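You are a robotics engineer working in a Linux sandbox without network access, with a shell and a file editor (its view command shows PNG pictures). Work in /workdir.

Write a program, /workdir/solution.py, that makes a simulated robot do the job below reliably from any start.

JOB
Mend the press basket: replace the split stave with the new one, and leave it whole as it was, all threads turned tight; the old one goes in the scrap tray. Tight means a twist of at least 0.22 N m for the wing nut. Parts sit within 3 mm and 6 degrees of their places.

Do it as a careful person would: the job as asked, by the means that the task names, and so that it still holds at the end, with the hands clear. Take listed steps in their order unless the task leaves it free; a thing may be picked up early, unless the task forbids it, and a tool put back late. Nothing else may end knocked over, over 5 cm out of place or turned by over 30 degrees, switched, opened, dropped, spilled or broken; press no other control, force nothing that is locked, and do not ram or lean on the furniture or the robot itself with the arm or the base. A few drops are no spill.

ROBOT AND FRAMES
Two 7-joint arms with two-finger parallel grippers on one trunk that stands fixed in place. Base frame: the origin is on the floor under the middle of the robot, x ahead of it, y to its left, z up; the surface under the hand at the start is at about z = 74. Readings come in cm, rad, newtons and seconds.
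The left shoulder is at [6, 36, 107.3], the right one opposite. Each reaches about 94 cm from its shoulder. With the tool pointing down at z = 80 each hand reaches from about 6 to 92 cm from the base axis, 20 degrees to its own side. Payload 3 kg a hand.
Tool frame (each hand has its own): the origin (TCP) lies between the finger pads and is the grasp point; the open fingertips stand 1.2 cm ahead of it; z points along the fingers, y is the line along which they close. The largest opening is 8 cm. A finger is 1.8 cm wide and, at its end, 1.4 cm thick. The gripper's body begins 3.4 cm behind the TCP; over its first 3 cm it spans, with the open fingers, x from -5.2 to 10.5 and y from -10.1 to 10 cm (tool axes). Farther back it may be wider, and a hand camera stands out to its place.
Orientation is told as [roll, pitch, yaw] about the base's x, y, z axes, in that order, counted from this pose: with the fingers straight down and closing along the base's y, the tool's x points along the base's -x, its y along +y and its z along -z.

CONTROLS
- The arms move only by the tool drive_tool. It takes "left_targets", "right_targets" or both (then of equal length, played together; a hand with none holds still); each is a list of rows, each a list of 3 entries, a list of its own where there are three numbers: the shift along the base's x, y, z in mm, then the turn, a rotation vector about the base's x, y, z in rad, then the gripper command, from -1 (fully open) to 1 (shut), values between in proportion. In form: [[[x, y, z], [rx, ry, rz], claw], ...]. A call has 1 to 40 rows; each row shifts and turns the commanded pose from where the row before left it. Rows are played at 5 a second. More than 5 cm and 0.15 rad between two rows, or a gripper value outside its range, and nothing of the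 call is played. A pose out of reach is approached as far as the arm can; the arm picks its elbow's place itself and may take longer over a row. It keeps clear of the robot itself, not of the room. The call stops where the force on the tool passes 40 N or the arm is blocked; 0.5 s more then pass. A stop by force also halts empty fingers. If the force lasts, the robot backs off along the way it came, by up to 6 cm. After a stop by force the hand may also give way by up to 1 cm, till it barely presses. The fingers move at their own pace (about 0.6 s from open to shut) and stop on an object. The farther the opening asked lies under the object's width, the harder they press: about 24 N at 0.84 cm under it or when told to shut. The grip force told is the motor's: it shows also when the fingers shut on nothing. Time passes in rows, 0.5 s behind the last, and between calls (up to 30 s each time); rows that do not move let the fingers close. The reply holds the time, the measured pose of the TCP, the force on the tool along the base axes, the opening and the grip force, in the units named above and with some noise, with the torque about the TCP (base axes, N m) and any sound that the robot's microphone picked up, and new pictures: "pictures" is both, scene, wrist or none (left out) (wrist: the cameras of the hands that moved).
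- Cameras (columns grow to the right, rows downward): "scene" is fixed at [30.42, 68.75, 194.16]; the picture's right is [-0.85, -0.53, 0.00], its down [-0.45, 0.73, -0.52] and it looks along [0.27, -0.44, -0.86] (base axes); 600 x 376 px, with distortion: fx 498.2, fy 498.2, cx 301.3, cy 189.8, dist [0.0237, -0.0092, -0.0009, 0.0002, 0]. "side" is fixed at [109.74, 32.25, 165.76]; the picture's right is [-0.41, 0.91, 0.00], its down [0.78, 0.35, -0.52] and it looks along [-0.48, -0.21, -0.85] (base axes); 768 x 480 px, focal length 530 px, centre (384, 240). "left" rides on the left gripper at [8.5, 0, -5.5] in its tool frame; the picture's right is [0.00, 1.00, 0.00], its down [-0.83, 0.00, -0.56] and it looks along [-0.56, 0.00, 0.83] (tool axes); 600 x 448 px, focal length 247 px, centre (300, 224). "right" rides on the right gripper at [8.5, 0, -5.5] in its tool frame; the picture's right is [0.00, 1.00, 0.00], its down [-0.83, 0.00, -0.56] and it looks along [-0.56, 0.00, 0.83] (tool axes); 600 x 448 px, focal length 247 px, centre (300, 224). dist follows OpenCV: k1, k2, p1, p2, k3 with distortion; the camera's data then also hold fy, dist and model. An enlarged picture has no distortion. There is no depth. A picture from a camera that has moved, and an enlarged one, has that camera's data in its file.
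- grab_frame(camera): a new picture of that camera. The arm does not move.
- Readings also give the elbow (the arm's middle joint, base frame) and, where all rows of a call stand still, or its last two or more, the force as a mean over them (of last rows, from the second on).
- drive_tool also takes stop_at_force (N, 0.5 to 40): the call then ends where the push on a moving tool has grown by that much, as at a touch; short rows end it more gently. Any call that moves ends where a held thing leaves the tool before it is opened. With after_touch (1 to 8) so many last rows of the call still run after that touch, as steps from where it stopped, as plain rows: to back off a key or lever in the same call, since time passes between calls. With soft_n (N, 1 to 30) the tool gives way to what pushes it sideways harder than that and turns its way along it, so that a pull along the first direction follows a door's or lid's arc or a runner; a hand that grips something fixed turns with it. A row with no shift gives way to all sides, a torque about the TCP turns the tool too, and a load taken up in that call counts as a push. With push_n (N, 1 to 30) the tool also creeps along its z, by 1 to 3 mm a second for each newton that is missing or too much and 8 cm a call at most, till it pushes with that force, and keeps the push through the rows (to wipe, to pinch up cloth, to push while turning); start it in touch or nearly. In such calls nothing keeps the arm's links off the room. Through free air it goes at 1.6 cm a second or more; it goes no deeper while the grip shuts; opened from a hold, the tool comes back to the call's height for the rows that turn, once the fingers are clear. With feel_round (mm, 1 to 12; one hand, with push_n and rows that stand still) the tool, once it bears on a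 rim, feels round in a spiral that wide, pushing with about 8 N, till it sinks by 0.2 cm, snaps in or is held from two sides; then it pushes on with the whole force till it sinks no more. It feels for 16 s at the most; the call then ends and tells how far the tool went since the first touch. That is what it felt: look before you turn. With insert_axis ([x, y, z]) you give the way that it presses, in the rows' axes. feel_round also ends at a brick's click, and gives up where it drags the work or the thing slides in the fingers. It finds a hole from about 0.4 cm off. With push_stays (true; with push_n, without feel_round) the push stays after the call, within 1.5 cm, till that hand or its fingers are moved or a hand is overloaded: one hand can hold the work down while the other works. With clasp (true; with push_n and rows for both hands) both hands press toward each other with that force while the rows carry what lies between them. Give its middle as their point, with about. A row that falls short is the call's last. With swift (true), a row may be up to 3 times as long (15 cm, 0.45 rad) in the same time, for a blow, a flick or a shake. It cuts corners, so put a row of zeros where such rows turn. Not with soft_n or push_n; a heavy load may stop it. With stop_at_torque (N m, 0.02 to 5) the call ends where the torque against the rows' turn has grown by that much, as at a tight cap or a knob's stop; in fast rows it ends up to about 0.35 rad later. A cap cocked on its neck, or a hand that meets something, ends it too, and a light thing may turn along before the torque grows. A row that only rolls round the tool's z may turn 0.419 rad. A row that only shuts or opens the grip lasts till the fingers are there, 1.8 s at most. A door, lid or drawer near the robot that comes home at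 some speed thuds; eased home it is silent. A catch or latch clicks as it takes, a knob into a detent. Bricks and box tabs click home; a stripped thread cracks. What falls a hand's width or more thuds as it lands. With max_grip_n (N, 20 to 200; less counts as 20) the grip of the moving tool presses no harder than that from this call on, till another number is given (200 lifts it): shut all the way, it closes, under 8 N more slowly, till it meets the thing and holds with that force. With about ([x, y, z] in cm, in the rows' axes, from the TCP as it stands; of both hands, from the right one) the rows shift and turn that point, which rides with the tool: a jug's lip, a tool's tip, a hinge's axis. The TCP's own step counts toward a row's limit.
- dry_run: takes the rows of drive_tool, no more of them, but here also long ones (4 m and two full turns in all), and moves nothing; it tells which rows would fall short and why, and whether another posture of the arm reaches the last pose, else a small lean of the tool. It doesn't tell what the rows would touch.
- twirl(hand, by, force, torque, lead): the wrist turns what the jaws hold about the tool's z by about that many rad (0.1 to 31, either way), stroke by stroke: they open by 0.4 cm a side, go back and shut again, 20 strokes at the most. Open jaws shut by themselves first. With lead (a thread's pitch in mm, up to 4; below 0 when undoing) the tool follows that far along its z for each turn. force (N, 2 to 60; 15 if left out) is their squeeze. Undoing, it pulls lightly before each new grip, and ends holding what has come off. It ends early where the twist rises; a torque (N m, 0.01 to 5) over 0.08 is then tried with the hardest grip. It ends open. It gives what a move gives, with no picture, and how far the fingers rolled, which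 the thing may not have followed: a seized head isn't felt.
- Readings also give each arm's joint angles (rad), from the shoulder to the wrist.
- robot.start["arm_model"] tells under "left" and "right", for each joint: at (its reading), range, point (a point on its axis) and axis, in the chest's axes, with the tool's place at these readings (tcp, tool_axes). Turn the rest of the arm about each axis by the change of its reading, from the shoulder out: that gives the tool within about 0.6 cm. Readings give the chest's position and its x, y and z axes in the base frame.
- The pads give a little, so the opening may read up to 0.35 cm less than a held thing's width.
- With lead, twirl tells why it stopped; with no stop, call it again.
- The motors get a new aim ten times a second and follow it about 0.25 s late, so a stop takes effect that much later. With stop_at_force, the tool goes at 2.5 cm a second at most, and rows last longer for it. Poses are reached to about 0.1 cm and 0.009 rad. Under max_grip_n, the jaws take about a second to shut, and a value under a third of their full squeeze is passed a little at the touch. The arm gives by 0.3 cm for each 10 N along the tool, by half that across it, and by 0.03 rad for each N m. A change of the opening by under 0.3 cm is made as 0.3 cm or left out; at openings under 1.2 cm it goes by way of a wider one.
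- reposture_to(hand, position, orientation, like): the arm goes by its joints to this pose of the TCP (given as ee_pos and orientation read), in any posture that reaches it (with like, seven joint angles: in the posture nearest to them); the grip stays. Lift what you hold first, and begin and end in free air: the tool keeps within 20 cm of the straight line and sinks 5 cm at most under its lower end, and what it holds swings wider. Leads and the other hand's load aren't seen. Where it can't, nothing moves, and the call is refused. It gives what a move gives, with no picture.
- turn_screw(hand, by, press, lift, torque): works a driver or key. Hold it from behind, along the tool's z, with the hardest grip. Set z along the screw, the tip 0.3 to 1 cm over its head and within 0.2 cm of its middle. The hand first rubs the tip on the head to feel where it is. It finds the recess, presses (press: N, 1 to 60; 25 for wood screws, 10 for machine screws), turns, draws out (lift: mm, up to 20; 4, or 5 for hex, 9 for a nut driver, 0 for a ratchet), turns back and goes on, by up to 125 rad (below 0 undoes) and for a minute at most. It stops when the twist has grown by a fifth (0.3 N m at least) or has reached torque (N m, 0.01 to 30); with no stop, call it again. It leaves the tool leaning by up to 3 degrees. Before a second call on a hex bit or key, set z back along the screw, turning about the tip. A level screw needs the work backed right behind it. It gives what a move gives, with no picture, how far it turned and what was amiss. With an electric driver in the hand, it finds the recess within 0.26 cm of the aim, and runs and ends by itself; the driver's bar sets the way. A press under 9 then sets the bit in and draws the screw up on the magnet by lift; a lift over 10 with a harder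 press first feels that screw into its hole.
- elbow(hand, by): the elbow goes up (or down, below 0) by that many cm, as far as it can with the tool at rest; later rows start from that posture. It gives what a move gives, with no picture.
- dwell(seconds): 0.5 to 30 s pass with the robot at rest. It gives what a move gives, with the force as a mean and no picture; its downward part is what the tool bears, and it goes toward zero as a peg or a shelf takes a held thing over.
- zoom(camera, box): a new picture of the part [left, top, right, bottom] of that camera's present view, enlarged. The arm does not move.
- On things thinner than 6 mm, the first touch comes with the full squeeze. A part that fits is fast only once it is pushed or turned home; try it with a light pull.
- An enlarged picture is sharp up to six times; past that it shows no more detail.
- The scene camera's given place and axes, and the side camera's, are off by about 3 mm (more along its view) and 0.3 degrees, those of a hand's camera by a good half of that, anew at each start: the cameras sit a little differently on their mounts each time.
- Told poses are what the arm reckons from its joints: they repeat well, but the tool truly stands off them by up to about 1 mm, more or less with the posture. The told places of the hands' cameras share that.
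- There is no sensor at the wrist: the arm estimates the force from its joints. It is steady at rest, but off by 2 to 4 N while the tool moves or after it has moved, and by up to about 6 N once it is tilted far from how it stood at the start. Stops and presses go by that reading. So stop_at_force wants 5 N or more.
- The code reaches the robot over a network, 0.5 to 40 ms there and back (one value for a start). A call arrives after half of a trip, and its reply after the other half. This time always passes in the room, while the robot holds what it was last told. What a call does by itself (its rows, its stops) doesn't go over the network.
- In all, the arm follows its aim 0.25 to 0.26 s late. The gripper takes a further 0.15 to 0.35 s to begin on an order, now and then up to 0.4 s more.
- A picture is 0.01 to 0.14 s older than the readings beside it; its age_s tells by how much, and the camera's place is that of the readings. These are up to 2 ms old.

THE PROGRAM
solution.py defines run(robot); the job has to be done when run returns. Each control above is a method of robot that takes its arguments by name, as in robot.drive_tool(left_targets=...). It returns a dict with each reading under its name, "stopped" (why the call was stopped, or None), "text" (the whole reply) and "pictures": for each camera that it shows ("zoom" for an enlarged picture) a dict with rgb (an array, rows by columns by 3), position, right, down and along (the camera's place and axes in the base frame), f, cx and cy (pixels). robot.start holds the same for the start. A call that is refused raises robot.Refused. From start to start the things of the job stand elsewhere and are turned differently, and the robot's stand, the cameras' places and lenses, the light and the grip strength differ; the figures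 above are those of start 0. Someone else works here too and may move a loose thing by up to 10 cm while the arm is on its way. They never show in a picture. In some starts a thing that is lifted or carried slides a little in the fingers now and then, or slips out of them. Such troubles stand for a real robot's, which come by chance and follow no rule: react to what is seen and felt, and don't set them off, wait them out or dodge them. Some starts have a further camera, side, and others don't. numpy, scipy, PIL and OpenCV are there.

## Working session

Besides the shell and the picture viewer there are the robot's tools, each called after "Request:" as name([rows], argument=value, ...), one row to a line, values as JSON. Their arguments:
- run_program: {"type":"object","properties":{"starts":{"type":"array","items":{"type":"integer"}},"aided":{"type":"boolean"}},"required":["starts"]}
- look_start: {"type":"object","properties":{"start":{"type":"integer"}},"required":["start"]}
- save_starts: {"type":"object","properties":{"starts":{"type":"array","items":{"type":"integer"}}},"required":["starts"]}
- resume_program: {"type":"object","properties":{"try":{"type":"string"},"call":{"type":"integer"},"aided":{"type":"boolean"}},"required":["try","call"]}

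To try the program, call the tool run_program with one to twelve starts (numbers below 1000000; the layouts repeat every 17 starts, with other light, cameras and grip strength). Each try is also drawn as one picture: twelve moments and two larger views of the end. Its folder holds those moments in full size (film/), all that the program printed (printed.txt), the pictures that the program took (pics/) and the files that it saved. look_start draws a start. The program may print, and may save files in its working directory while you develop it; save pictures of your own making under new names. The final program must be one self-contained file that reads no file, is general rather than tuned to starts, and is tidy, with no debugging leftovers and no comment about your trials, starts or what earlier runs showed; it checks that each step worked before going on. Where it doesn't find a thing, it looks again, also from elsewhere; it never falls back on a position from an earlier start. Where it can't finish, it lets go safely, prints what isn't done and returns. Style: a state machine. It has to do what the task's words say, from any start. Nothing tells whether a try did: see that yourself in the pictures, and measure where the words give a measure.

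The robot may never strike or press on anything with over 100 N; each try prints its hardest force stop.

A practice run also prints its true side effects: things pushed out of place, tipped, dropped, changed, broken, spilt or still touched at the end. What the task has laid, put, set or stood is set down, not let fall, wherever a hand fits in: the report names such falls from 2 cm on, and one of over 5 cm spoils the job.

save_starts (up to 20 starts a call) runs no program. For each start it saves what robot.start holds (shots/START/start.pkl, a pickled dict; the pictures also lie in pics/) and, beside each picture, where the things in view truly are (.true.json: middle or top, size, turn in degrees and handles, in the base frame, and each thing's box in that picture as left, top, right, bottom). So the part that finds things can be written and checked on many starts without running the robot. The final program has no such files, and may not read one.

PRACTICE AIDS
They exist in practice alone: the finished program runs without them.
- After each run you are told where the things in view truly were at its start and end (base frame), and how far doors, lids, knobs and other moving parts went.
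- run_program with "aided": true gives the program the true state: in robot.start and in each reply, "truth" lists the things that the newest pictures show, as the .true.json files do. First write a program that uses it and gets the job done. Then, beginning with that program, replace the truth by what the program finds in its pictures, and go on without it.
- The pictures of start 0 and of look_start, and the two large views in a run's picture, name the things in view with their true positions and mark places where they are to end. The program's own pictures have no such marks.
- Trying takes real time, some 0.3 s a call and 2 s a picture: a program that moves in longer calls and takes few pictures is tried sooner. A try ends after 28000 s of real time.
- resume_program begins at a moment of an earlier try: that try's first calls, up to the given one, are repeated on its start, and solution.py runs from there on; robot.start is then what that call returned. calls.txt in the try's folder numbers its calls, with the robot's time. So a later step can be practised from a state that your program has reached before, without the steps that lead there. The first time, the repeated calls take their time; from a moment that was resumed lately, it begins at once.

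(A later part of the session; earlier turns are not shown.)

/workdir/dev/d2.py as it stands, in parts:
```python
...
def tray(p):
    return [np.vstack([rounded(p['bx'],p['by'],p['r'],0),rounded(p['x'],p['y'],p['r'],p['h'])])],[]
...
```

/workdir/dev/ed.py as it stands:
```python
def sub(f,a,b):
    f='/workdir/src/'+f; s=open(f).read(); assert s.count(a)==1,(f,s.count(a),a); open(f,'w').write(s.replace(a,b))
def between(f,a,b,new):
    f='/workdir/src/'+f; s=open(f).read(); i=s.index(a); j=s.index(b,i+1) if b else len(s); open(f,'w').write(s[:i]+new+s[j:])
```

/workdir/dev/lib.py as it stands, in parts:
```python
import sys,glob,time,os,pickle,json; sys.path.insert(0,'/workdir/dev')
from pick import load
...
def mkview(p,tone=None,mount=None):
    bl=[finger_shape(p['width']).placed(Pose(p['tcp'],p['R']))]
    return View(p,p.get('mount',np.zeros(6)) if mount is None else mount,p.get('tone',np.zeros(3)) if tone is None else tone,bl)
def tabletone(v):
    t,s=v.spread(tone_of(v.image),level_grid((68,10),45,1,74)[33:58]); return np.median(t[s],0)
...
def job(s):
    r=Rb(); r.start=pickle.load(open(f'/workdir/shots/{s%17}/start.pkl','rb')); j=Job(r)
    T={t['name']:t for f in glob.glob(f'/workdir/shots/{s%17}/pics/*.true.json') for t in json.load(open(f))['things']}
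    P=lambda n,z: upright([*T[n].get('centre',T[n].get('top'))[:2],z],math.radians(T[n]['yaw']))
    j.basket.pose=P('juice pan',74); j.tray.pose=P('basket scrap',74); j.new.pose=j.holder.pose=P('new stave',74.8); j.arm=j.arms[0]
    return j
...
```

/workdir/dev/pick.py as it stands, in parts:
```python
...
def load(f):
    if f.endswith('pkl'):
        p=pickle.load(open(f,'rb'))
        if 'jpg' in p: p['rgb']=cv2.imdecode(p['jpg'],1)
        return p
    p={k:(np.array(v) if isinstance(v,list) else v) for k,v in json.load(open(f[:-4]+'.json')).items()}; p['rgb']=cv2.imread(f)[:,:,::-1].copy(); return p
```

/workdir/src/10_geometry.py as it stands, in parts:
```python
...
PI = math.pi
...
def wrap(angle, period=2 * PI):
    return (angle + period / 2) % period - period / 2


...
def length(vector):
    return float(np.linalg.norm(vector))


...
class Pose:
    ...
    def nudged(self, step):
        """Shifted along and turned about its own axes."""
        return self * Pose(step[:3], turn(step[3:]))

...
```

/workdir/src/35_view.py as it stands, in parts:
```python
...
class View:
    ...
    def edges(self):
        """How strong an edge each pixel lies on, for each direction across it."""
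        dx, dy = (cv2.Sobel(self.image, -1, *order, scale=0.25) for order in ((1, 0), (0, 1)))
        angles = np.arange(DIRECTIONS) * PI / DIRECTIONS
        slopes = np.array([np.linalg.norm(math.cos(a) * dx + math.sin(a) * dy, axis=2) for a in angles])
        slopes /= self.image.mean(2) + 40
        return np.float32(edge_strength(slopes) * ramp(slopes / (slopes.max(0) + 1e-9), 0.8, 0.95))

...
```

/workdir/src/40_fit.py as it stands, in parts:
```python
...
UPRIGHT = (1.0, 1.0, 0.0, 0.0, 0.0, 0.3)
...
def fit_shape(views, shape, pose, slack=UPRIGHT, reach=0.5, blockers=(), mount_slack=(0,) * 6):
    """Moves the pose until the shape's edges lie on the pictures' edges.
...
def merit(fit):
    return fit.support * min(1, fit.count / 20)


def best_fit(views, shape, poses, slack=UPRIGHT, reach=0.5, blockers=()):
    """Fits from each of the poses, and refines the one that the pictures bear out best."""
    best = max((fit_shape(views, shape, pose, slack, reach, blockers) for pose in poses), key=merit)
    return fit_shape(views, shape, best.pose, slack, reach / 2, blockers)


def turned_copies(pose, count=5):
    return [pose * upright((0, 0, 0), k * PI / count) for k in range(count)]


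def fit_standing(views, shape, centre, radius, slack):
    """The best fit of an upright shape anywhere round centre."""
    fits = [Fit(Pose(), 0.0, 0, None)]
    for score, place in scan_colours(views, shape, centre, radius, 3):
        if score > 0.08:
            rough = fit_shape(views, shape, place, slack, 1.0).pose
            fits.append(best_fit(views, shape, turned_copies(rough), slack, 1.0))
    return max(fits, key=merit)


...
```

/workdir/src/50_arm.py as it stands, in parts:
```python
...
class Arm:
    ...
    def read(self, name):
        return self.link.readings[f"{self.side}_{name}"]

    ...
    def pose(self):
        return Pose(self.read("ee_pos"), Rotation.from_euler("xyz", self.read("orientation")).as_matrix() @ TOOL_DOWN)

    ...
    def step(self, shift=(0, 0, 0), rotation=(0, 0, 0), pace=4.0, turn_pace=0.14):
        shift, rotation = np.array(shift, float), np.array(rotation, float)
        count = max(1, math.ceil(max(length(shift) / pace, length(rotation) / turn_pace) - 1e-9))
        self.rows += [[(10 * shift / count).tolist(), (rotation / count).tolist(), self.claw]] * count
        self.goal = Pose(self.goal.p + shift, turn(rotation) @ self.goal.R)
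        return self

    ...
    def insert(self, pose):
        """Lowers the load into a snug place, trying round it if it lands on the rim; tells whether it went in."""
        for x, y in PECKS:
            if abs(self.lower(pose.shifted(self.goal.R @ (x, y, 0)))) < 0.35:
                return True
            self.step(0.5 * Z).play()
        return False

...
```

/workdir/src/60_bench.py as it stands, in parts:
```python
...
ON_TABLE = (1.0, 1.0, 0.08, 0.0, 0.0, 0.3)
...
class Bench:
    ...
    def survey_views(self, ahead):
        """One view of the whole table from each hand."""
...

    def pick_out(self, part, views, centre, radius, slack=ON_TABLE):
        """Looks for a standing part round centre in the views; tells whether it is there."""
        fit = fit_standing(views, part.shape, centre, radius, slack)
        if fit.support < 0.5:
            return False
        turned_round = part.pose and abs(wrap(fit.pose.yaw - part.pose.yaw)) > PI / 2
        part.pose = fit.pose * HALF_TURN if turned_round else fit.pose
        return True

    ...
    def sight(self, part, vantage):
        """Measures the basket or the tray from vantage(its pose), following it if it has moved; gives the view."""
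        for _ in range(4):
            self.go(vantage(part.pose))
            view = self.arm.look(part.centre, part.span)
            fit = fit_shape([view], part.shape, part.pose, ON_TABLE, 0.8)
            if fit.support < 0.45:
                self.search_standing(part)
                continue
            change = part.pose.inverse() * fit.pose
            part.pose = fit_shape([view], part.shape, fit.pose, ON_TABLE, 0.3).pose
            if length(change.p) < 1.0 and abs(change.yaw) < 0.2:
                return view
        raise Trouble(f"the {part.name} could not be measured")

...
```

```bash
cd /workdir && cat > /tmp/w.py <<'E'
import sys; sys.path.insert(0,'/workdir/dev')
from ed import *
sub('40_fit.py','''def turned_copies(pose, count=5):''','''def improved(fit, views, shape, slack, reach):
    """Tries the poses round a middling fit, which may have caught on the wrong edges."""
    nudges = [share * step for step in np.diag(slack) if step.max() > 0.1 for share in (-1, -0.5, 0.5, 1)]
    while 0.2 < merit(fit) < 0.65:
        other = best_fit(views, shape, [fit.pose.nudged(nudge) for nudge in nudges], slack, reach)
        if merit(other) < merit(fit) + 0.02:
            break
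        fit = other
    return fit


def turned_copies(pose, count=5):''')
sub('40_fit.py','''            rough = fit_shape(views, shape, place, slack, 1.0).pose
            fits.append(best_fit(views, shape, turned_copies(rough), slack, 1.0))
''','''            rough = improved(fit_shape(views, shape, place, slack, 1.0), views, shape, slack, 1.0)
            fit = best_fit(views, shape, turned_copies(rough.pose), slack, 1.0)
            fits.append(improved(fit, views, shape, slack, 1.0))
''')
sub('60_bench.py','''            fit = fit_shape([view], part.shape, part.pose, ON_TABLE, 0.8)
            if fit.support < 0.45:
                self.search_standing''','''            fit = improved(fit_shape([view], part.shape, part.pose, ON_TABLE, 0.8), [view], part.shape, ON_TABLE, 0.8)
            if fit.support < 0.45:
                self.search_standing''')
E
python /tmp/w.py; cat > dev/surv.py <<'E'
exec(open('/workdir/dev/lib.py').read())
LV=eval(os.environ.get('LV','(74,)'))
for n in map(int,sys.argv[1:]):
    d=glob.glob(f'/workdir/runs/0[12][0-9]_start{n}')[0]; vs=[]
    if not glob.glob(d+'/pic_*survey_views.pkl'): d=glob.glob(f'/workdir/runs/016_start{n}')[0]
    for f in sorted(glob.glob(d+'/pic_*survey_views.pkl'))[:2]:
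        p=load(f); v=mkview(p); v.table_tone=tabletone(v); vs.append(v)
    out=[]; j=job(n); t0=time.process_time()
    def err(fit,part): return 'd%.1f z%.1f a%.0f s%.2f'%(length((fit.pose.p-part.pose.p)[:2]),fit.pose.p[2]-part.pose.p[2],math.degrees(wrap(fit.pose.yaw-part.pose.yaw,PI)),fit.support)
    for lv in LV:
        fit=fit_standing(vs,j.basket.shape,np.array([62,0,lv]),55,(1.0,1.0,1.0,0,0,0.3)); out.append(err(fit,j.basket))
    if len(LV)==1:
        m=np.array([62,0,fit.pose.p[2]])
        out.append(err(fit_standing(vs,j.tray.shape,m,55,ON_TABLE),j.tray)); out.append(err(fit_standing(vs,j.holder.shape,m+0.8*Z,55,ON_TABLE),j.holder))
    print(n,' | '.join(out),'%.0fs'%(time.process_time()-t0),flush=True)
E
seq 100 135 | xargs -n18 -P2 timeout 570 python dev/surv.py | sort
```

```text
100 d0.1 z0.5 a1 s0.65 | d0.3 z0.3 a-1 s0.89 | d0.6 z1.1 a0 s0.75 11s
101 d0.3 z0.3 a-0 s0.73 | d0.3 z0.7 a0 s0.88 | d0.3 z0.4 a1 s0.75 10s
102 d0.1 z0.0 a-0 s0.75 | d0.1 z0.2 a0 s0.86 | d0.3 z-0.0 a1 s0.74 12s
103 d0.4 z0.0 a-1 s0.69 | d0.3 z0.1 a-1 s0.82 | d0.4 z-0.2 a1 s0.71 6s
104 d0.2 z0.1 a0 s0.72 | d0.2 z0.5 a-0 s0.85 | d0.1 z0.2 a-0 s0.83 10s
105 d0.3 z0.1 a-0 s0.70 | d0.2 z0.3 a0 s0.83 | d0.3 z0.1 a2 s0.76 18s
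106 d0.2 z0.1 a-0 s0.73 | d0.2 z0.4 a-0 s0.79 | d0.2 z0.1 a2 s0.66 9s
107 d0.2 z-0.1 a-0 s0.74 | d0.6 z-0.2 a-0 s0.89 | d0.2 z-0.0 a1 s0.73 11s
108 d0.1 z-0.1 a-0 s0.77 | d0.6 z-0.0 a0 s0.84 | d0.3 z0.1 a1 s0.82 9s
109 d0.1 z0.1 a-0 s0.70 | d0.5 z-0.1 a3 s0.75 | d0.2 z0.7 a0 s0.69 11s
110 d0.3 z-0.3 a0 s0.73 | d0.5 z0.0 a-0 s0.84 | d0.2 z-0.3 a0 s0.68 11s
111 d0.1 z0.0 a-0 s0.71 | d0.1 z0.1 a-0 s0.86 | d0.1 z0.1 a0 s0.69 16s
112 d0.2 z0.3 a0 s0.73 | d0.2 z0.8 a-0 s0.83 | d0.3 z0.4 a0 s0.72 7s
113 d0.3 z-0.1 a-1 s0.73 | d0.5 z-0.2 a-0 s0.86 | d0.1 z0.3 a1 s0.63 17s
114 d0.2 z-0.1 a-1 s0.63 | d0.4 z-0.1 a-0 s0.91 | d0.4 z-0.1 a-1 s0.69 10s
115 d0.2 z-0.0 a1 s0.69 | d0.9 z-0.2 a-0 s0.83 | d0.2 z0.1 a1 s0.73 10s
116 d0.2 z-0.1 a1 s0.69 | d0.2 z0.2 a1 s0.83 | d0.2 z-0.1 a0 s0.75 9s
117 d0.4 z0.2 a0 s0.75 | d0.2 z0.3 a0 s0.87 | d0.4 z0.3 a-0 s0.76 7s
118 d0.4 z-0.2 a-0 s0.74 | d0.6 z-0.2 a-1 s0.86 | d0.4 z-0.2 a1 s0.75 8s
119 d0.1 z-0.0 a-0 s0.72 | d0.2 z0.2 a-1 s0.85 | d0.1 z-0.0 a-0 s0.69 15s
120 d0.2 z-0.2 a-0 s0.76 | d0.6 z-0.4 a0 s0.86 | d0.1 z-0.0 a1 s0.72 5s
121 d0.2 z-0.3 a0 s0.64 | d0.2 z-0.1 a0 s0.84 | d0.2 z-0.2 a-1 s0.77 13s
122 d0.1 z0.2 a-0 s0.73 | d0.2 z0.4 a0 s0.83 | d0.1 z0.3 a1 s0.72 16s
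123 d0.3 z0.3 a-0 s0.69 | d0.2 z0.5 a-0 s0.77 | d0.4 z0.3 a3 s0.68 8s
124 d0.3 z0.6 a-0 s0.70 | d0.0 z0.6 a-0 s0.85 | d0.1 z0.6 a-4 s0.62 12s
125 d0.3 z0.2 a-0 s0.71 | d0.1 z0.5 a-0 s0.76 | d0.4 z0.1 a1 s0.76 8s
126 d0.1 z0.2 a-1 s0.73 | d0.1 z0.5 a1 s0.86 | d0.0 z0.8 a-0 s0.65 12s
127 d0.4 z0.2 a0 s0.71 | d0.3 z0.0 a-0 s0.87 | d0.4 z0.5 a0 s0.73 15s
128 d0.2 z-0.3 a-0 s0.75 | d0.4 z-0.2 a-0 s0.82 | d0.2 z-0.4 a1 s0.73 14s
129 d0.3 z0.3 a-0 s0.72 | d0.3 z0.7 a0 s0.78 | d0.4 z0.5 a0 s0.74 7s
130 d0.2 z-0.3 a-0 s0.77 | d0.7 z-0.3 a-0 s0.89 | d0.1 z-0.4 a0 s0.71 18s
131 d0.2 z0.4 a-0 s0.68 | d0.3 z0.4 a1 s0.77 | d0.4 z0.4 a-1 s0.67 6s
132 d0.3 z-0.2 a0 s0.69 | d0.1 z-0.2 a-0 s0.81 | d0.5 z-0.2 a1 s0.67 7s
133 d0.2 z0.4 a1 s0.69 | d0.2 z0.6 a-0 s0.69 | d0.2 z0.5 a-0 s0.77 13s
134 d0.3 z-0.0 a0 s0.71 | d0.1 z-0.0 a-0 s0.83 | d0.3 z-0.1 a1 s0.74 7s
135 d0.1 z-0.0 a0 s0.73 | d0.2 z0.3 a0 s0.84 | d0.2 z0.0 a1 s0.72 9s
```

```bash
cd /workdir && (echo 124 125 126 127 128 130 131 133 | LV='(69,71,77,79)' xargs -n4 -P2 timeout 400 python dev/surv.py | sort); sed 's/55,ON_TABLE/55,UPRIGHT/g' dev/surv.py > /tmp/surv2.py; echo 100 101 104 109 112 124 126 129 133 127 | xargs -n5 -P2 timeout 170 python /tmp/surv2.py | sort
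```

```text
124 d0.3 z0.6 a-0 s0.70 | d0.3 z0.6 a-0 s0.70 | d0.3 z0.6 a-0 s0.70 | d4.0 z5.1 a-58 s0.28 69s
125 d0.3 z0.2 a-0 s0.71 | d0.3 z0.2 a-0 s0.71 | d0.3 z0.2 a-1 s0.71 | d5.1 z4.5 a81 s0.25 44s
126 d3.9 z-4.6 a-4 s0.34 | d0.1 z0.2 a-1 s0.73 | d0.1 z0.2 a-1 s0.73 | d0.1 z0.2 a-36 s0.51 51s
127 d4.1 z-3.3 a2 s0.40 | d0.4 z0.2 a0 s0.70 | d0.4 z0.2 a0 s0.70 | d0.4 z0.2 a0 s0.71 76s
128 d0.2 z-0.3 a-0 s0.75 | d0.2 z-0.3 a-0 s0.75 | d0.2 z-0.3 a-0 s0.75 | d0.2 z-0.3 a72 s0.54 51s
130 d0.2 z-0.3 a-0 s0.77 | d0.2 z-0.3 a-0 s0.77 | d0.2 z-0.3 a-0 s0.77 | d0.2 z-0.3 a-0 s0.75 65s
131 d0.2 z0.4 a-0 s0.68 | d0.2 z0.4 a-0 s0.68 | d0.2 z0.4 a-0 s0.68 | d0.2 z0.4 a-0 s0.66 47s
133 d0.2 z0.4 a1 s0.69 | d0.2 z0.4 a1 s0.69 | d0.2 z0.4 a1 s0.69 | d4.7 z4.9 a54 s0.26 66s
100 d0.1 z0.5 a1 s0.65 | d0.2 z0.5 a-1 s0.88 | d0.5 z0.5 a-1 s0.66 11s
101 d0.3 z0.3 a-0 s0.73 | d0.1 z0.3 a0 s0.83 | d0.3 z0.3 a1 s0.74 11s
104 d0.2 z0.1 a0 s0.72 | d0.3 z0.1 a-1 s0.80 | d0.1 z0.1 a-0 s0.84 9s
109 d0.1 z0.1 a-0 s0.70 | d0.4 z0.1 a3 s0.73 | d0.1 z0.1 a1 s0.64 11s
112 d0.2 z0.3 a0 s0.73 | d0.5 z0.3 a-1 s0.74 | d0.3 z0.3 a0 s0.72 7s
124 d0.3 z0.6 a-0 s0.70 | d0.1 z0.6 a-0 s0.84 | d0.1 z0.6 a-4 s0.62 11s
126 d0.1 z0.2 a-1 s0.73 | d0.3 z0.2 a0 s0.83 | d0.0 z0.2 a-0 s0.59 12s
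127 d0.4 z0.2 a0 s0.71 | d0.5 z0.2 a-1 s0.85 | d0.3 z0.2 a-0 s0.71 15s
129 d0.3 z0.3 a-0 s0.72 | d0.3 z0.3 a-0 s0.72 | d0.4 z0.3 a0 s0.72 7s
133 d0.2 z0.4 a1 s0.69 | d0.4 z0.4 a0 s0.72 | d0.2 z0.4 a-0 s0.77 15s
```

```bash
cd /workdir && cat > /tmp/w.py <<'E'
import sys; sys.path.insert(0,'/workdir/dev')
from ed import *
sub('40_fit.py','''            rough = improved(fit_shape(views, shape, place, slack, 1.0), views, shape, slack, 1.0)
            fit = best_fit(views, shape, turned_copies(rough.pose), slack, 1.0)
            fits.append(improved(fit, views, shape, slack, 1.0))
''','''            fit = fit_shape(views, shape, place, slack, 1.0)
            for _ in range(2):
                fit = best_fit(views, shape, turned_copies(improved(fit, views, shape, slack, 1.0).pose), slack, 1.0)
            fits.append(fit)
''')
sub('60_bench.py','def pick_out(self, part, views, centre, radius, slack=ON_TABLE):','def pick_out(self, part, views, centre, radius, slack=UPRIGHT):')
E
python /tmp/w.py; sed -i 's/55,ON_TABLE/55,UPRIGHT/g' dev/surv.py; seq 100 135 | xargs -n18 -P2 timeout 570 python dev/surv.py | sort | awk '{printf "%s %s %s %s|%s %s %s|%s %s %s %s\n",$1,$2,$4,$5,$7,$9,$10,$12,$14,$15,$16}' | paste - -
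```

```text
100 d0.1 a1 s0.65|d0.2 a-1 s0.88|d0.5 a-1 s0.66 14s	101 d0.3 a-0 s0.73|d0.1 a0 s0.83|d0.3 a1 s0.74 13s
102 d0.1 a-0 s0.75|d0.3 a-0 s0.85|d0.3 a1 s0.74 17s	103 d0.4 a-1 s0.69|d0.4 a-1 s0.82|d0.4 a1 s0.70 8s
104 d0.2 a0 s0.72|d0.3 a-0 s0.78|d0.1 a-0 s0.84 12s	105 d0.3 a-0 s0.70|d0.3 a0 s0.80|d0.3 a2 s0.76 19s
106 d0.2 a-0 s0.73|d0.3 a-0 s0.78|d0.2 a2 s0.66 12s	107 d0.2 a-0 s0.74|d0.5 a-0 s0.89|d0.2 a1 s0.72 14s
108 d0.1 a-0 s0.77|d0.7 a0 s0.84|d0.2 a1 s0.81 11s	109 d0.1 a-0 s0.70|d0.4 a3 s0.73|d0.1 a1 s0.64 15s
110 d0.3 a0 s0.73|d0.7 a0 s0.83|d0.2 a0 s0.68 15s	111 d0.1 a-0 s0.71|d0.1 a-0 s0.85|d0.1 a0 s0.70 18s
112 d0.2 a0 s0.73|d0.5 a-1 s0.73|d0.3 a0 s0.72 9s	113 d0.3 a-1 s0.73|d0.4 a-0 s0.86|d0.1 a3 s0.62 19s
114 d0.2 a-1 s0.63|d0.4 a-0 s0.91|d0.4 a-1 s0.69 12s	115 d0.2 a1 s0.69|d0.7 a-0 s0.83|d0.3 a1 s0.72 14s
116 d0.2 a1 s0.69|d0.1 a1 s0.80|d0.2 a0 s0.75 12s	117 d0.4 a1 s0.75|d0.1 a0 s0.87|d0.4 a-0 s0.75 10s
118 d0.4 a-0 s0.74|d0.5 a-1 s0.86|d0.4 a1 s0.75 11s	119 d0.1 a-0 s0.72|d0.0 a-0 s0.81|d0.1 a-0 s0.69 19s
120 d0.2 a-0 s0.76|d0.5 a0 s0.84|d0.1 a1 s0.71 9s	121 d0.2 a0 s0.64|d0.3 a0 s0.83|d0.2 a-1 s0.77 16s
122 d0.1 a-0 s0.73|d0.3 a0 s0.81|d0.1 a1 s0.71 18s	123 d0.3 a-0 s0.69|d0.2 a-0 s0.76|d0.4 a3 s0.68 11s
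124 d0.3 a-0 s0.70|d0.1 a-0 s0.84|d0.1 a-4 s0.62 15s	125 d0.3 a-1 s0.71|d0.5 a-0 s0.72|d0.4 a0 s0.75 11s
126 d0.1 a-1 s0.73|d0.3 a0 s0.84|d0.0 a-0 s0.59 13s	127 d0.4 a0 s0.70|d0.5 a-1 s0.85|d0.3 a-0 s0.71 18s
128 d0.2 a-0 s0.75|d0.4 a0 s0.84|d0.1 a1 s0.73 16s	129 d0.3 a-0 s0.72|d0.3 a-0 s0.72|d0.4 a0 s0.72 10s
130 d0.2 a-0 s0.77|d0.8 a-0 s0.88|d0.1 a0 s0.70 20s	131 d0.2 a-0 s0.68|d0.3 a1 s0.79|d0.4 a-1 s0.67 9s
132 d0.3 a0 s0.69|d0.1 a-0 s0.81|d0.5 a1 s0.67 10s	133 d0.2 a1 s0.69|d0.4 a0 s0.72|d0.2 a-0 s0.77 17s
134 d0.3 a0 s0.71|d0.2 a-0 s0.82|d0.3 a1 s0.74 9s	135 d0.1 a0 s0.73|d0.4 a0 s0.83|d0.2 a1 s0.72 12s
```

```bash
cd /workdir && dev/build.sh && awk 'length>120' src/*.py | wc -l && wc -l src/*.py solution.py && cat dev/build.sh && cat dev/fk.sh
```

```text
0
    12 src/00_head.py
   104 src/10_geometry.py
   122 src/20_shapes.py
   114 src/30_parts.py
   180 src/35_view.py
   190 src/40_fit.py
   289 src/50_arm.py
   346 src/60_bench.py
   226 src/65_handling.py
    53 src/70_scrap.py
   419 src/80_job.py
  2128 solution.py
  4183 total
#!/bin/sh
# build.sh [final | extra files]
cd /workdir
if [ "$1" = final ]; then cat src/[0-9]*.py > solution.py; else
cat src/[0-9]*.py dev/devlog.py "$@" > solution.py; fi
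python -m pyflakes solution.py 2>/dev/null; python -c "import ast;ast.parse(open('solution.py').read())"
#!/bin/sh
# lines of "layout seed opts" on stdin
xargs -P2 -L1 sh -c 'python /workdir/dev/fake.py "$@" 2>&1 | cut -c1-200 | uniq | tail -${N:-8}' _
```

```bash
cd /workdir && cp -r src old/src_v9 && time (printf '5 1\n13 2 slip=hoop:2:up\n2 3 move=hoop,tray\n' | N=4 dev/fk.sh)
```

```text
CONTACT fingers on hoop 21
RESULT 5 1 {} OK sim 535 real 39
CONTACT fingers on hoop 19
seat_hoop: the hoop slipped out of the fingers
RESULT 13 2 {'slip': 'hoop:2:up'} OK sim 595 real 61
CONTACT fingers on hoop 18
RESULT 2 3 {'move': 'hoop,tray'} OK sim 591 real 62
real	1m43.294s
user	2m39.718s
sys	0m2.406s
```

```bash
cd /workdir && cat src/00_head.py src/80_job.py
```

```text
"""Mends a press basket: swaps its split stave for the new one and lays the old one in the scrap tray.

The job is a state machine (see Job):

    survey -> unscrew -> park_nut (for each rod) -> lift_hoop -> park_hoop
           -> find_split_stave -> pull_stave -> scrap_stave -> check_scrap
           -> set_new_stave -> straighten_staves -> seat_hoop -> check_hoop
           -> perch_nut -> tighten -> check_nut (for each rod)

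A step that fails leads to recover and is then tried again. Things are located by fitting the
edges of their shapes to the pictures of the hands' cameras; seats and threads are found by feel.
"""
# --------------------------------------------------------------------------------------
# The job
# --------------------------------------------------------------------------------------
TIGHT_AIM = 0.6  # N m: well over the 0.22 asked, as the arm's estimate of the twist is coarse
VISITS = 12  # how often one state may be entered for one rod


class Job(Handler):
    """Each state does one step, checks it, and returns the state that follows."""

    def __init__(self, robot):
        super().__init__(robot)
        self.rod = 0
        self.slot = None
        self.scrapped = False
        self.tight = set(self.nuts)
        self.interrupted = None
        self.setbacks = Counter()

    @property
    def nut(self):
        return self.nuts[self.rod]

    def survey(self):
        for ahead in (52, 64, 40):
            views = self.survey_views(ahead)
            middle = np.array([62, 0, self.level])
            if not self.pick_out(self.basket, views, middle, 55, (1.0, 1.0, 1.0, 0, 0, 0.3)):
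                continue
            self.level = middle[2] = self.basket.pose.p[2]
            if (self.pick_out(self.tray, views, middle, 55)
                    and self.pick_out(self.holder, views, middle + HOLDER_SEAT * Z, 55)):
                self.new.pose = upright(at_height(self.holder.pose.p, self.level + HOLDER_SEAT), self.holder.pose.yaw)
                self.first_survey = ahead, views
                self.map_table(views)
                return self.unscrew
        raise Trouble("the basket, the new stave and the scrap tray were not all found")

    # Taking the basket apart
    def sight_nut(self, grip, wrist_turn):
        """Measures the nut on its rod from just above; gives the tool's pose for this grip."""
        arm, nut = self.arm, self.nut

        def vantage(basket):
            place = basket * self.mounted[nut]
            return arm.facing(place(5.6 * Z), place.yaw + grip, wrist_turn)

        for _ in range(3):
            self.sight(self.basket, vantage)
            place = self.mounted[nut]
            view = arm.look((self.basket.pose * place)(nut.middle), nut.span)
            fit = self.measure_on_basket(nut, view, turned_copies(place, 8), (0.2, 0.2, 0.3, 0, 0, 0.3), 0.6)
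            if fit.support < 0.45 or length((fit.pose.p - place.p)[:2]) > 0.5:
                self.unmount(nut)
                nut.astray = True
                raise Trouble("the wing nut is not on its rod")
            self.mount(nut, on_rod(self.rod, fit.pose.p[2], fit.pose.yaw))
            goal = arm.facing(nut.pose(NUT_GRIP * Z), nut.pose.yaw + grip, arm.wrist_turn(arm.goal))
            if abs(arm.wrist_turn(goal) - wrist_turn) < PI / 2 + 0.1:
                break
        return goal

    def let_nut_go(self, grip):
        """Leaves the nut on its rod, and notes how it is turned there."""
        on_basket = self.basket.pose.inverse() * upright(self.arm.pose.p - NUT_GRIP * Z, self.arm.pose.yaw - grip)
        self.mount(self.nut, on_rod(self.rod, on_basket.p[2], on_basket.yaw))
        self.arm.jaws(opening_for(NUT_SPAN)).rest().step(3.9 * Z, pace=2).play()

    def nut_comes_off(self, overrun):
        """A light pull tells whether the thread still holds the nut; it grows with each stroke past its end."""
        arm = self.arm
        seat, height = arm.goal, arm.pose.p[2]
        arm.step(np.interp(overrun, (1, 6), (0.2, 0.45)) * Z).rest().play()
        free = arm.pose.p[2] - height > 0.11 and not arm.step(1.4 * Z, pace=0.25).play(stop_at_force=8)
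        if abs(arm.width - NUT_SPAN) > 0.3:
            raise Trouble("the fingers slid off the wing nut")
        if not free:
            arm.move(seat, 0.4).play(stop_at_force=15)
        return free

    def unscrew(self):
        nut = self.nut
        if nut not in self.mounted:
            return self.park_nut
        arm = self.take_hand((self.basket.pose * self.mounted[nut]).p)
        if nut in self.tight:
            arm.pinch(self.sight_nut(BY_HUB, -0.9), NUT_HUB, nut.name, opening_for(NUT_SPAN))
            seized = arm.roll(1.7, 0.2).rest().play(stop_at_torque=1.1)
            self.let_nut_go(BY_HUB)
            if seized:
                raise Trouble("the wing nut does not turn")
            self.tight.remove(nut)
        arm.pinch(self.sight_nut(BY_WINGS, -1.0), NUT_SPAN, nut.name)
        to_go = (NUT_PERCH - self.mounted[nut].p[2]) / THREAD_PITCH * 2
        stroke = PI / 2 - arm.wrist_turn(arm.goal)
        for count in range(22):
            start = arm.pose
            arm.roll(stroke).rest().play()
            if count > min(to_go - 3, 9) and self.nut_comes_off(count - to_go):
                nut.pose = upright(arm.pose(NUT_GRIP * Z), arm.pose.yaw - BY_WINGS)
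                arm.carry(nut, nut.grips[0])
                self.unmount(nut)
                return self.park_nut
            rise = THREAD_PITCH * stroke / (2 * PI) if count < to_go else 0.0
            axis = at_height((start.p + arm.pose.p) / 2, arm.goal.p[2] + rise)
            arm.jaws(opening_for(NUT_SPAN)).roll(-PI).step(axis - arm.goal.p).jaws(0).rest().play()
            stroke = PI
            if abs(arm.width - NUT_SPAN) > 0.3:
                raise Trouble("the wing nut did not follow the fingers")
        raise Trouble("the wing nut does not come off")

    def park_nut(self):
        self.put_aside(self.nut)
        if self.new in self.mounted:
            return self.perch_nut
        if self.rod == 0:
            self.rod = 1
            return self.unscrew
        return self.lift_hoop

    def lift_hoop(self):
        hoop = self.hoop
        if hoop in self.mounted:
            hoop.pose = self.basket.pose * HOOP_ON_BASKET
            arm, grip = self.choose_grip(hoop, turned_copies(self.hoop_spot))
            self.put_to_work(arm)
            view = self.sight(self.basket, lambda basket: (basket * HOOP_ON_BASKET * grip.tool).shifted(4.5 * Z))
            if self.measure_on_basket(hoop, view, [HOOP_ON_BASKET], (0.2, 0.2, 0.2, 0, 0, 0.03)).support < 0.45:
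                raise Trouble("the hoop is not to be seen on the basket")
            self.take(hoop, grip)
        return self.park_hoop

    def park_hoop(self):
        self.put_aside(self.hoop)
        return self.find_split_stave if self.slot is None else self.straighten_staves

    # The staves
    def find_split_stave(self):
        view = self.sight(self.basket, self.overview)
        tops = np.array([(self.basket.pose * slot)(rectangle(0.7, 0.2, STAVE_LENGTH)) for slot in SLOTS])
        sound = view.spread(view.colour("wood"), tops)[0].mean(1)
        order = np.argsort(sound)
        if sound[order[1]] - sound[order[0]] < 0.3:
            raise Trouble("no one stave stands out as the split one")
        self.slot = int(order[0])
        self.unmount(self.staves[self.slot])
        self.staves[self.slot] = self.new
        self.mount(self.old, SLOTS[self.slot])
        if abs(wrap((self.basket.pose * SLOTS[self.slot]).yaw - self.new.pose.yaw)) > PI / 2:
            self.new.pose = self.new.pose * HALF_TURN
        return self.pull_stave

    def pull_stave(self):
        old, slot = self.old, SLOTS[self.slot]

        def grip_at(arm, basket):
            return arm.facing((basket * slot)(STAVE_GRIP * Z), (basket * slot).yaw)

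        def ease(arm):
            laying = plan_laying(self, arm, Pose(STAVE_GRIP * Z, TOOL_DOWN))[0]
            return min(arm.ease(grip_at(arm, self.basket.pose)), laying, 4) + 0.5 * (arm is self.arm)

        if old in self.mounted:
            arm = self.put_to_work(max(self.arms, key=ease))
            view = self.sight(self.basket, lambda basket: grip_at(arm, basket).shifted(6.5 * Z))
            if self.measure_stave(old, view)[0] < 0.3:
                old.pose = self.basket.pose * slot
            self.take(old, max(old.grips[:2], key=lambda grip: (old.pose * grip.tool).R[:, 0] @ arm.goal.R[:, 0]))
        return self.scrap_stave

    def over_tray(self, tray):
        return self.overview(tray.shifted(-3 * flat(self.arm.heading(tray.p))))

    def tip_into_tray(self):
        """Lays down a stave that is held upright; tells whether the arm has a way to."""
        arm = self.arm
        margin, path, lying = plan_laying(self, arm, arm.hold)
        if margin < 0:
            return False
        arm.move(Pose(at_height(path[0].p, arm.goal.p[2]), path[0].R)).move(path[0].shifted(3.6 * Z), 3).play()
        arm.move(path[0].shifted(-1.0 * Z), 0.4).play(stop_at_force=6)
        if abs(arm.pose.p[2] - path[0].p[2]) > 0.8:
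            raise Trouble("the split stave did not come down on the tray's floor")
        for pose in path[1:]:
            arm.move(pose, 0.5)
        arm.rest().play()
        arm.release(14)
        self.old.pose = lying
        return True

    def lower_into_tray(self):
        """Sets down a stave that is held lying; tells whether the arm has a way to."""
        rests = [rest for rest in self.old.rests if rest[0] == 0]
        place = self.choose_place(self.tray.pose.shifted(TRAY_FLOOR * Z), rests, np.arange(12) * 2 * STEP)
        if place:
            self.set_down(place)
        return bool(place)

    def in_tray(self, stave):
        corners = (self.tray.pose.inverse() * stave)(STAVE_CORNERS)
        return np.all(abs(corners[:, :2]) < TRAY_HALF) and corners[:, 2].min() < TRAY_FLOOR + 0.5

    def scrap_stave(self):
        if not self.holds(self.old):
            if self.old.misses >= 2 and self.in_tray(self.old.pose):
                return self.check_scrap
            floor = self.tray.pose.shifted(TRAY_FLOOR * Z)
            places = [upright(floor.p, k * PI / 2) * rest for _, rest in self.old.rests for k in range(4)]
            self.pick_up(self.old, places)
        self.sight(self.tray, self.over_tray)
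        self.arm.check_hold()
        if self.tip_into_tray() if self.arm.grip.usual else self.lower_into_tray():
            return self.check_scrap
        self.park(for_both=True)
        return self.scrap_stave

    def check_scrap(self):
        old, tray = self.old, self.tray
        self.take_hand(tray.pose.p)
        view = self.sight(tray, self.over_tray)
        floor = tray.pose(TRAY_FLOOR * Z)
        leads = likely_poses(scan_edges, [view], old.shape, ON_ITS_SIDE[:2], floor, 6)
        tries = [old.pose] + [pose for _, pose in leads]
        fit = max((fit_about(Pose(pose(old.middle)), [view], old.shape, pose, ON_TABLE, 1.0, [tray.solid()])
                   for pose in tries), key=merit)
        old.astray = True
        if merit(fit) < 0.6 or not self.in_tray(fit.pose):
            return self.scrap_stave
        old.pose, self.scrapped = fit.pose, True
        return self.set_new_stave

    def set_new_stave(self):
        slot = SLOTS[self.slot]
        arm = self.fetch(self.new, self.basket.pose * slot)

        def over_pocket(basket):
            return arm.tool_for(arm.place_for(basket * slot)).shifted((CLEAR - STAVE_GRIP - STAVE_SEAT) * Z)

        outward = (ROUND_BASKET - STAVE_CIRCLE) * unit(at_height(slot.p, 0))
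        self.sight(self.basket, lambda basket: over_pocket(basket).shifted(basket.R @ outward))
        arm.check_hold()  # In the gap, a neighbour half hides the stave's foot.
        self.sight(self.basket, over_pocket)
        pocket = self.basket.pose * slot
        if not (arm.check_hold(doubt=0.45) and self.can_fit(pocket) and arm.insert(arm.place_for(pocket))):
            raise Trouble("the new stave did not go into its pocket")
        arm.release()
        self.mount(self.new, slot)
        return self.straighten_staves

    def stand_staves_up(self, view):
        """Pinches upright the staves that the view shows leaning; tells whether there were any."""
        leaning = [slot for stave, slot in zip(self.staves, SLOTS) if self.measure_stave(stave, view)[1] > 0.3]
        for slot in leaning:
            top = (self.basket.pose * slot).shifted(STAVE_GRIP * Z)
            arm = self.take_hand(top.p)
            grip = arm.facing(top.p, top.yaw)
            self.go(grip.shifted(4.5 * Z))
            arm.pinch(grip, STAVE_THICKNESS, "leaning stave", opening=4.8)
            arm.release()
        return bool(leaning)

    def straighten_staves(self):
        """A stave left leaning would miss the groove under the hoop."""
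        view = self.sight(self.basket, self.overview)
        support, lean = self.measure_stave(self.new, view)
        self.new.misses += lean > 0.3
        if support < 0.35 or self.new.misses > 2:
            self.unmount(self.new)
            self.new.astray = True
            return self.set_new_stave
        return self.straighten_staves if self.stand_staves_up(view) else self.seat_hoop

    # Putting the basket together
    def seat_hoop(self):
        arm = self.fetch(self.hoop, self.basket.pose * HOOP_ON_BASKET)
        self.sight(self.basket, lambda basket: arm.tool_for(arm.place_for(basket * HOOP_ON_BASKET)).shifted(4.8 * Z))
        if not (arm.check_hold() and abs(arm.lower(arm.place_for(self.basket.pose * HOOP_ON_BASKET), 8)) < 0.35):
            raise Trouble("the hoop did not go down over the rods and the staves")
        arm.release()
        self.mount(self.hoop, HOOP_ON_BASKET)
        return self.check_hoop

    def check_hoop(self):
        view = self.sight(self.basket, self.overview)
        fit = self.measure_on_basket(self.hoop, view, [HOOP_ON_BASKET], (0.2, 0.2, 0.3, 0.03, 0.03, 0.03))
        if fit.support < 0.45 or fit.pose.p[2] + STAVE_CIRCLE * fit.pose.tilt > HOOP_SEAT + 0.35:
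            self.unmount(self.hoop)
            self.hoop.astray = True
            return self.park_hoop
        self.rod = 0
        return self.perch_nut

    def perch_nut(self):
        """Sets the nut on the tip of its rod."""
        perch = on_rod(self.rod, NUT_PERCH)
        arm = self.fetch(self.nut, self.basket.pose * perch)
        self.sight(self.basket, lambda basket: arm.tool_for(arm.place_for(basket * perch)).shifted(2.8 * Z))
        seen = arm.check_hold()
        rod = self.basket.pose * on_rod(self.rod, 0)
        fit = fit_shape([arm.look(rod(ROD_TOP * Z), 4.0)], ROD_TIP, rod, (0.1, 0.1, 0, 0, 0, 0), 0.25)
        shift = fit.pose.p - rod.p if fit.support > 0.4 else np.zeros(3)
        if not (seen and arm.insert(arm.place_for(self.basket.pose * perch).shifted(shift))):
            raise Trouble("the wing nut did not go onto its rod")
        arm.release(3.9)
        self.mount(self.nut, on_rod(self.rod, NUT_PERCH, self.nut.pose.yaw - self.basket.pose.yaw))
        return self.tighten

    def nip_up(self, idle):
        """Turns on in small steps while the nut resists; gives the twist that it ends with."""
        arm, twists = self.arm, []
        while arm.wrist_turn(arm.goal) > -2.6:
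            arm.roll(-0.025 if twists and twists[-1] > TIGHT_AIM else -0.05).rest().play()
            twists.append(arm.twist - idle)
            if len(twists) >= 3 and not 0.1 < np.mean(twists[-3:]) < TIGHT_AIM:
                break
        return np.mean(twists[-3:]) if len(twists) >= 3 else 0.0

    def tighten(self):
        nut = self.nut
        if nut not in self.mounted:
            return self.perch_nut
        arm = self.take_hand((self.basket.pose * self.mounted[nut]).p)
        arm.pinch(self.sight_nut(BY_HUB, 1.0), NUT_HUB, nut.name, opening_for(NUT_SPAN))
        to_go = self.mounted[nut].p[2] - NUT_SEAT
        grip = arm.goal
        stroke = arm.wrist_turn(grip) + PI / 2
        idle = [arm.twist]
        arm.step(-0.12 * Z).play()
        for _ in range(22):
            start, left = arm.pose, stroke
            while left > 0.05:
                before = arm.goal.yaw
                if not arm.roll(-left, 0.4 if to_go > 0.2 else 0.2).rest().play(stop_at_torque=0.45):
                    break
                if self.nip_up(np.median(idle)) >= TIGHT_AIM:
                    self.let_nut_go(BY_HUB)
                    self.tight.add(nut)
                    return self.check_nut
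                left -= (before - arm.goal.yaw + 0.1) % (2 * PI) - 0.1
            sunk = min(THREAD_PITCH * stroke / (2 * PI), max(to_go, 0))
            to_go -= sunk
            grip = Pose(at_height((start.p + arm.pose.p) / 2, grip.p[2] - sunk), turn((PI - stroke) * Z) @ grip.R)
            arm.jaws(opening_for(NUT_SPAN)).roll((grip.yaw - arm.goal.yaw) % (2 * PI)).move(grip)
            arm.jaws(0).rest().step(-0.12 * Z).play()
            idle.append(arm.twist)
            stroke = PI
            if abs(arm.width - NUT_HUB) > 0.7:
                raise Trouble("the wing nut did not follow the fingers")
        raise Trouble("the wing nut does not get tight")

    def check_nut(self):
        if self.nut not in self.mounted:
            return self.perch_nut
        self.sight_nut(BY_HUB, self.arm.wrist_turn(self.arm.goal))
        if self.mounted[self.nut].p[2] > NUT_SEAT + 0.35:
            return self.unscrew
        if self.rod == 0:
            self.rod = 1
            return self.perch_nut
        return None

    # The machine
    def recover(self):
        """Frees the hand after a step that failed; a load that keeps failing is set down to be taken anew."""
        arm, state = self.arm, self.interrupted
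        if not arm:
            return state
        rise = float(np.clip(self.level + CLEAR + 1 - arm.goal.p[2], 0, 4.5))
        if not arm.load:
            arm.release(rise)
            return state
        arm.step(rise * Z, pace=1).play()
        if self.setbacks[state, self.rod] % 2:
            return state
        self.park()
        return self.straighten_staves if state == self.seat_hoop else state

    def give_up(self):
        checks = [(self.scrapped, "the split stave is not in the scrap tray"),
                  (self.new in self.mounted, "the new stave is not in the basket"),
                  (self.hoop in self.mounted, "the hoop is not on the basket"),
                  (all(nut in self.tight and nut in self.mounted for nut in self.nuts), "not both wing nuts are tight")]
        print("Not done: " + ("; ".join(text for done, text in checks if not done) or "the last check"))
        if self.arm and self.arm.load:
            self.attempt(self.park)
        if self.arm and self.arm.load:
            self.attempt(self.lower_anywhere)

    def lower_anywhere(self):
        self.arm.step((self.level - self.arm.goal.p[2]) * Z, pace=0.5).play(stop_at_force=6)
        self.arm.release()

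    def attempt(self, step, *arguments):
        """Runs a step; if it fails, says why and returns the state that recovers."""
        try:
            return step(*arguments)
        except (Trouble, ValueError) as trouble:  # A fit that has nothing to go on raises the latter.
            print(f"{step.__name__}: {trouble}")
            for arm in self.arms:
                arm.rows, arm.goal = [], arm.pose
            if step != self.recover:
                self.interrupted = step
            self.setbacks[self.interrupted, self.rod] += 1
            return self.recover

    def work(self):
        state, visits = self.survey, Counter()
        while state:
            visits[state, self.rod] += 1
            if visits[state, self.rod] > (4 * VISITS if state == self.recover else VISITS):
                self.give_up()
                break
            state = self.attempt(state)
        for arm in sorted(self.arms, key=lambda arm: arm is not self.arm):
            self.attempt(self.withdraw, arm)


def run(robot):
    Job(robot).work()
```

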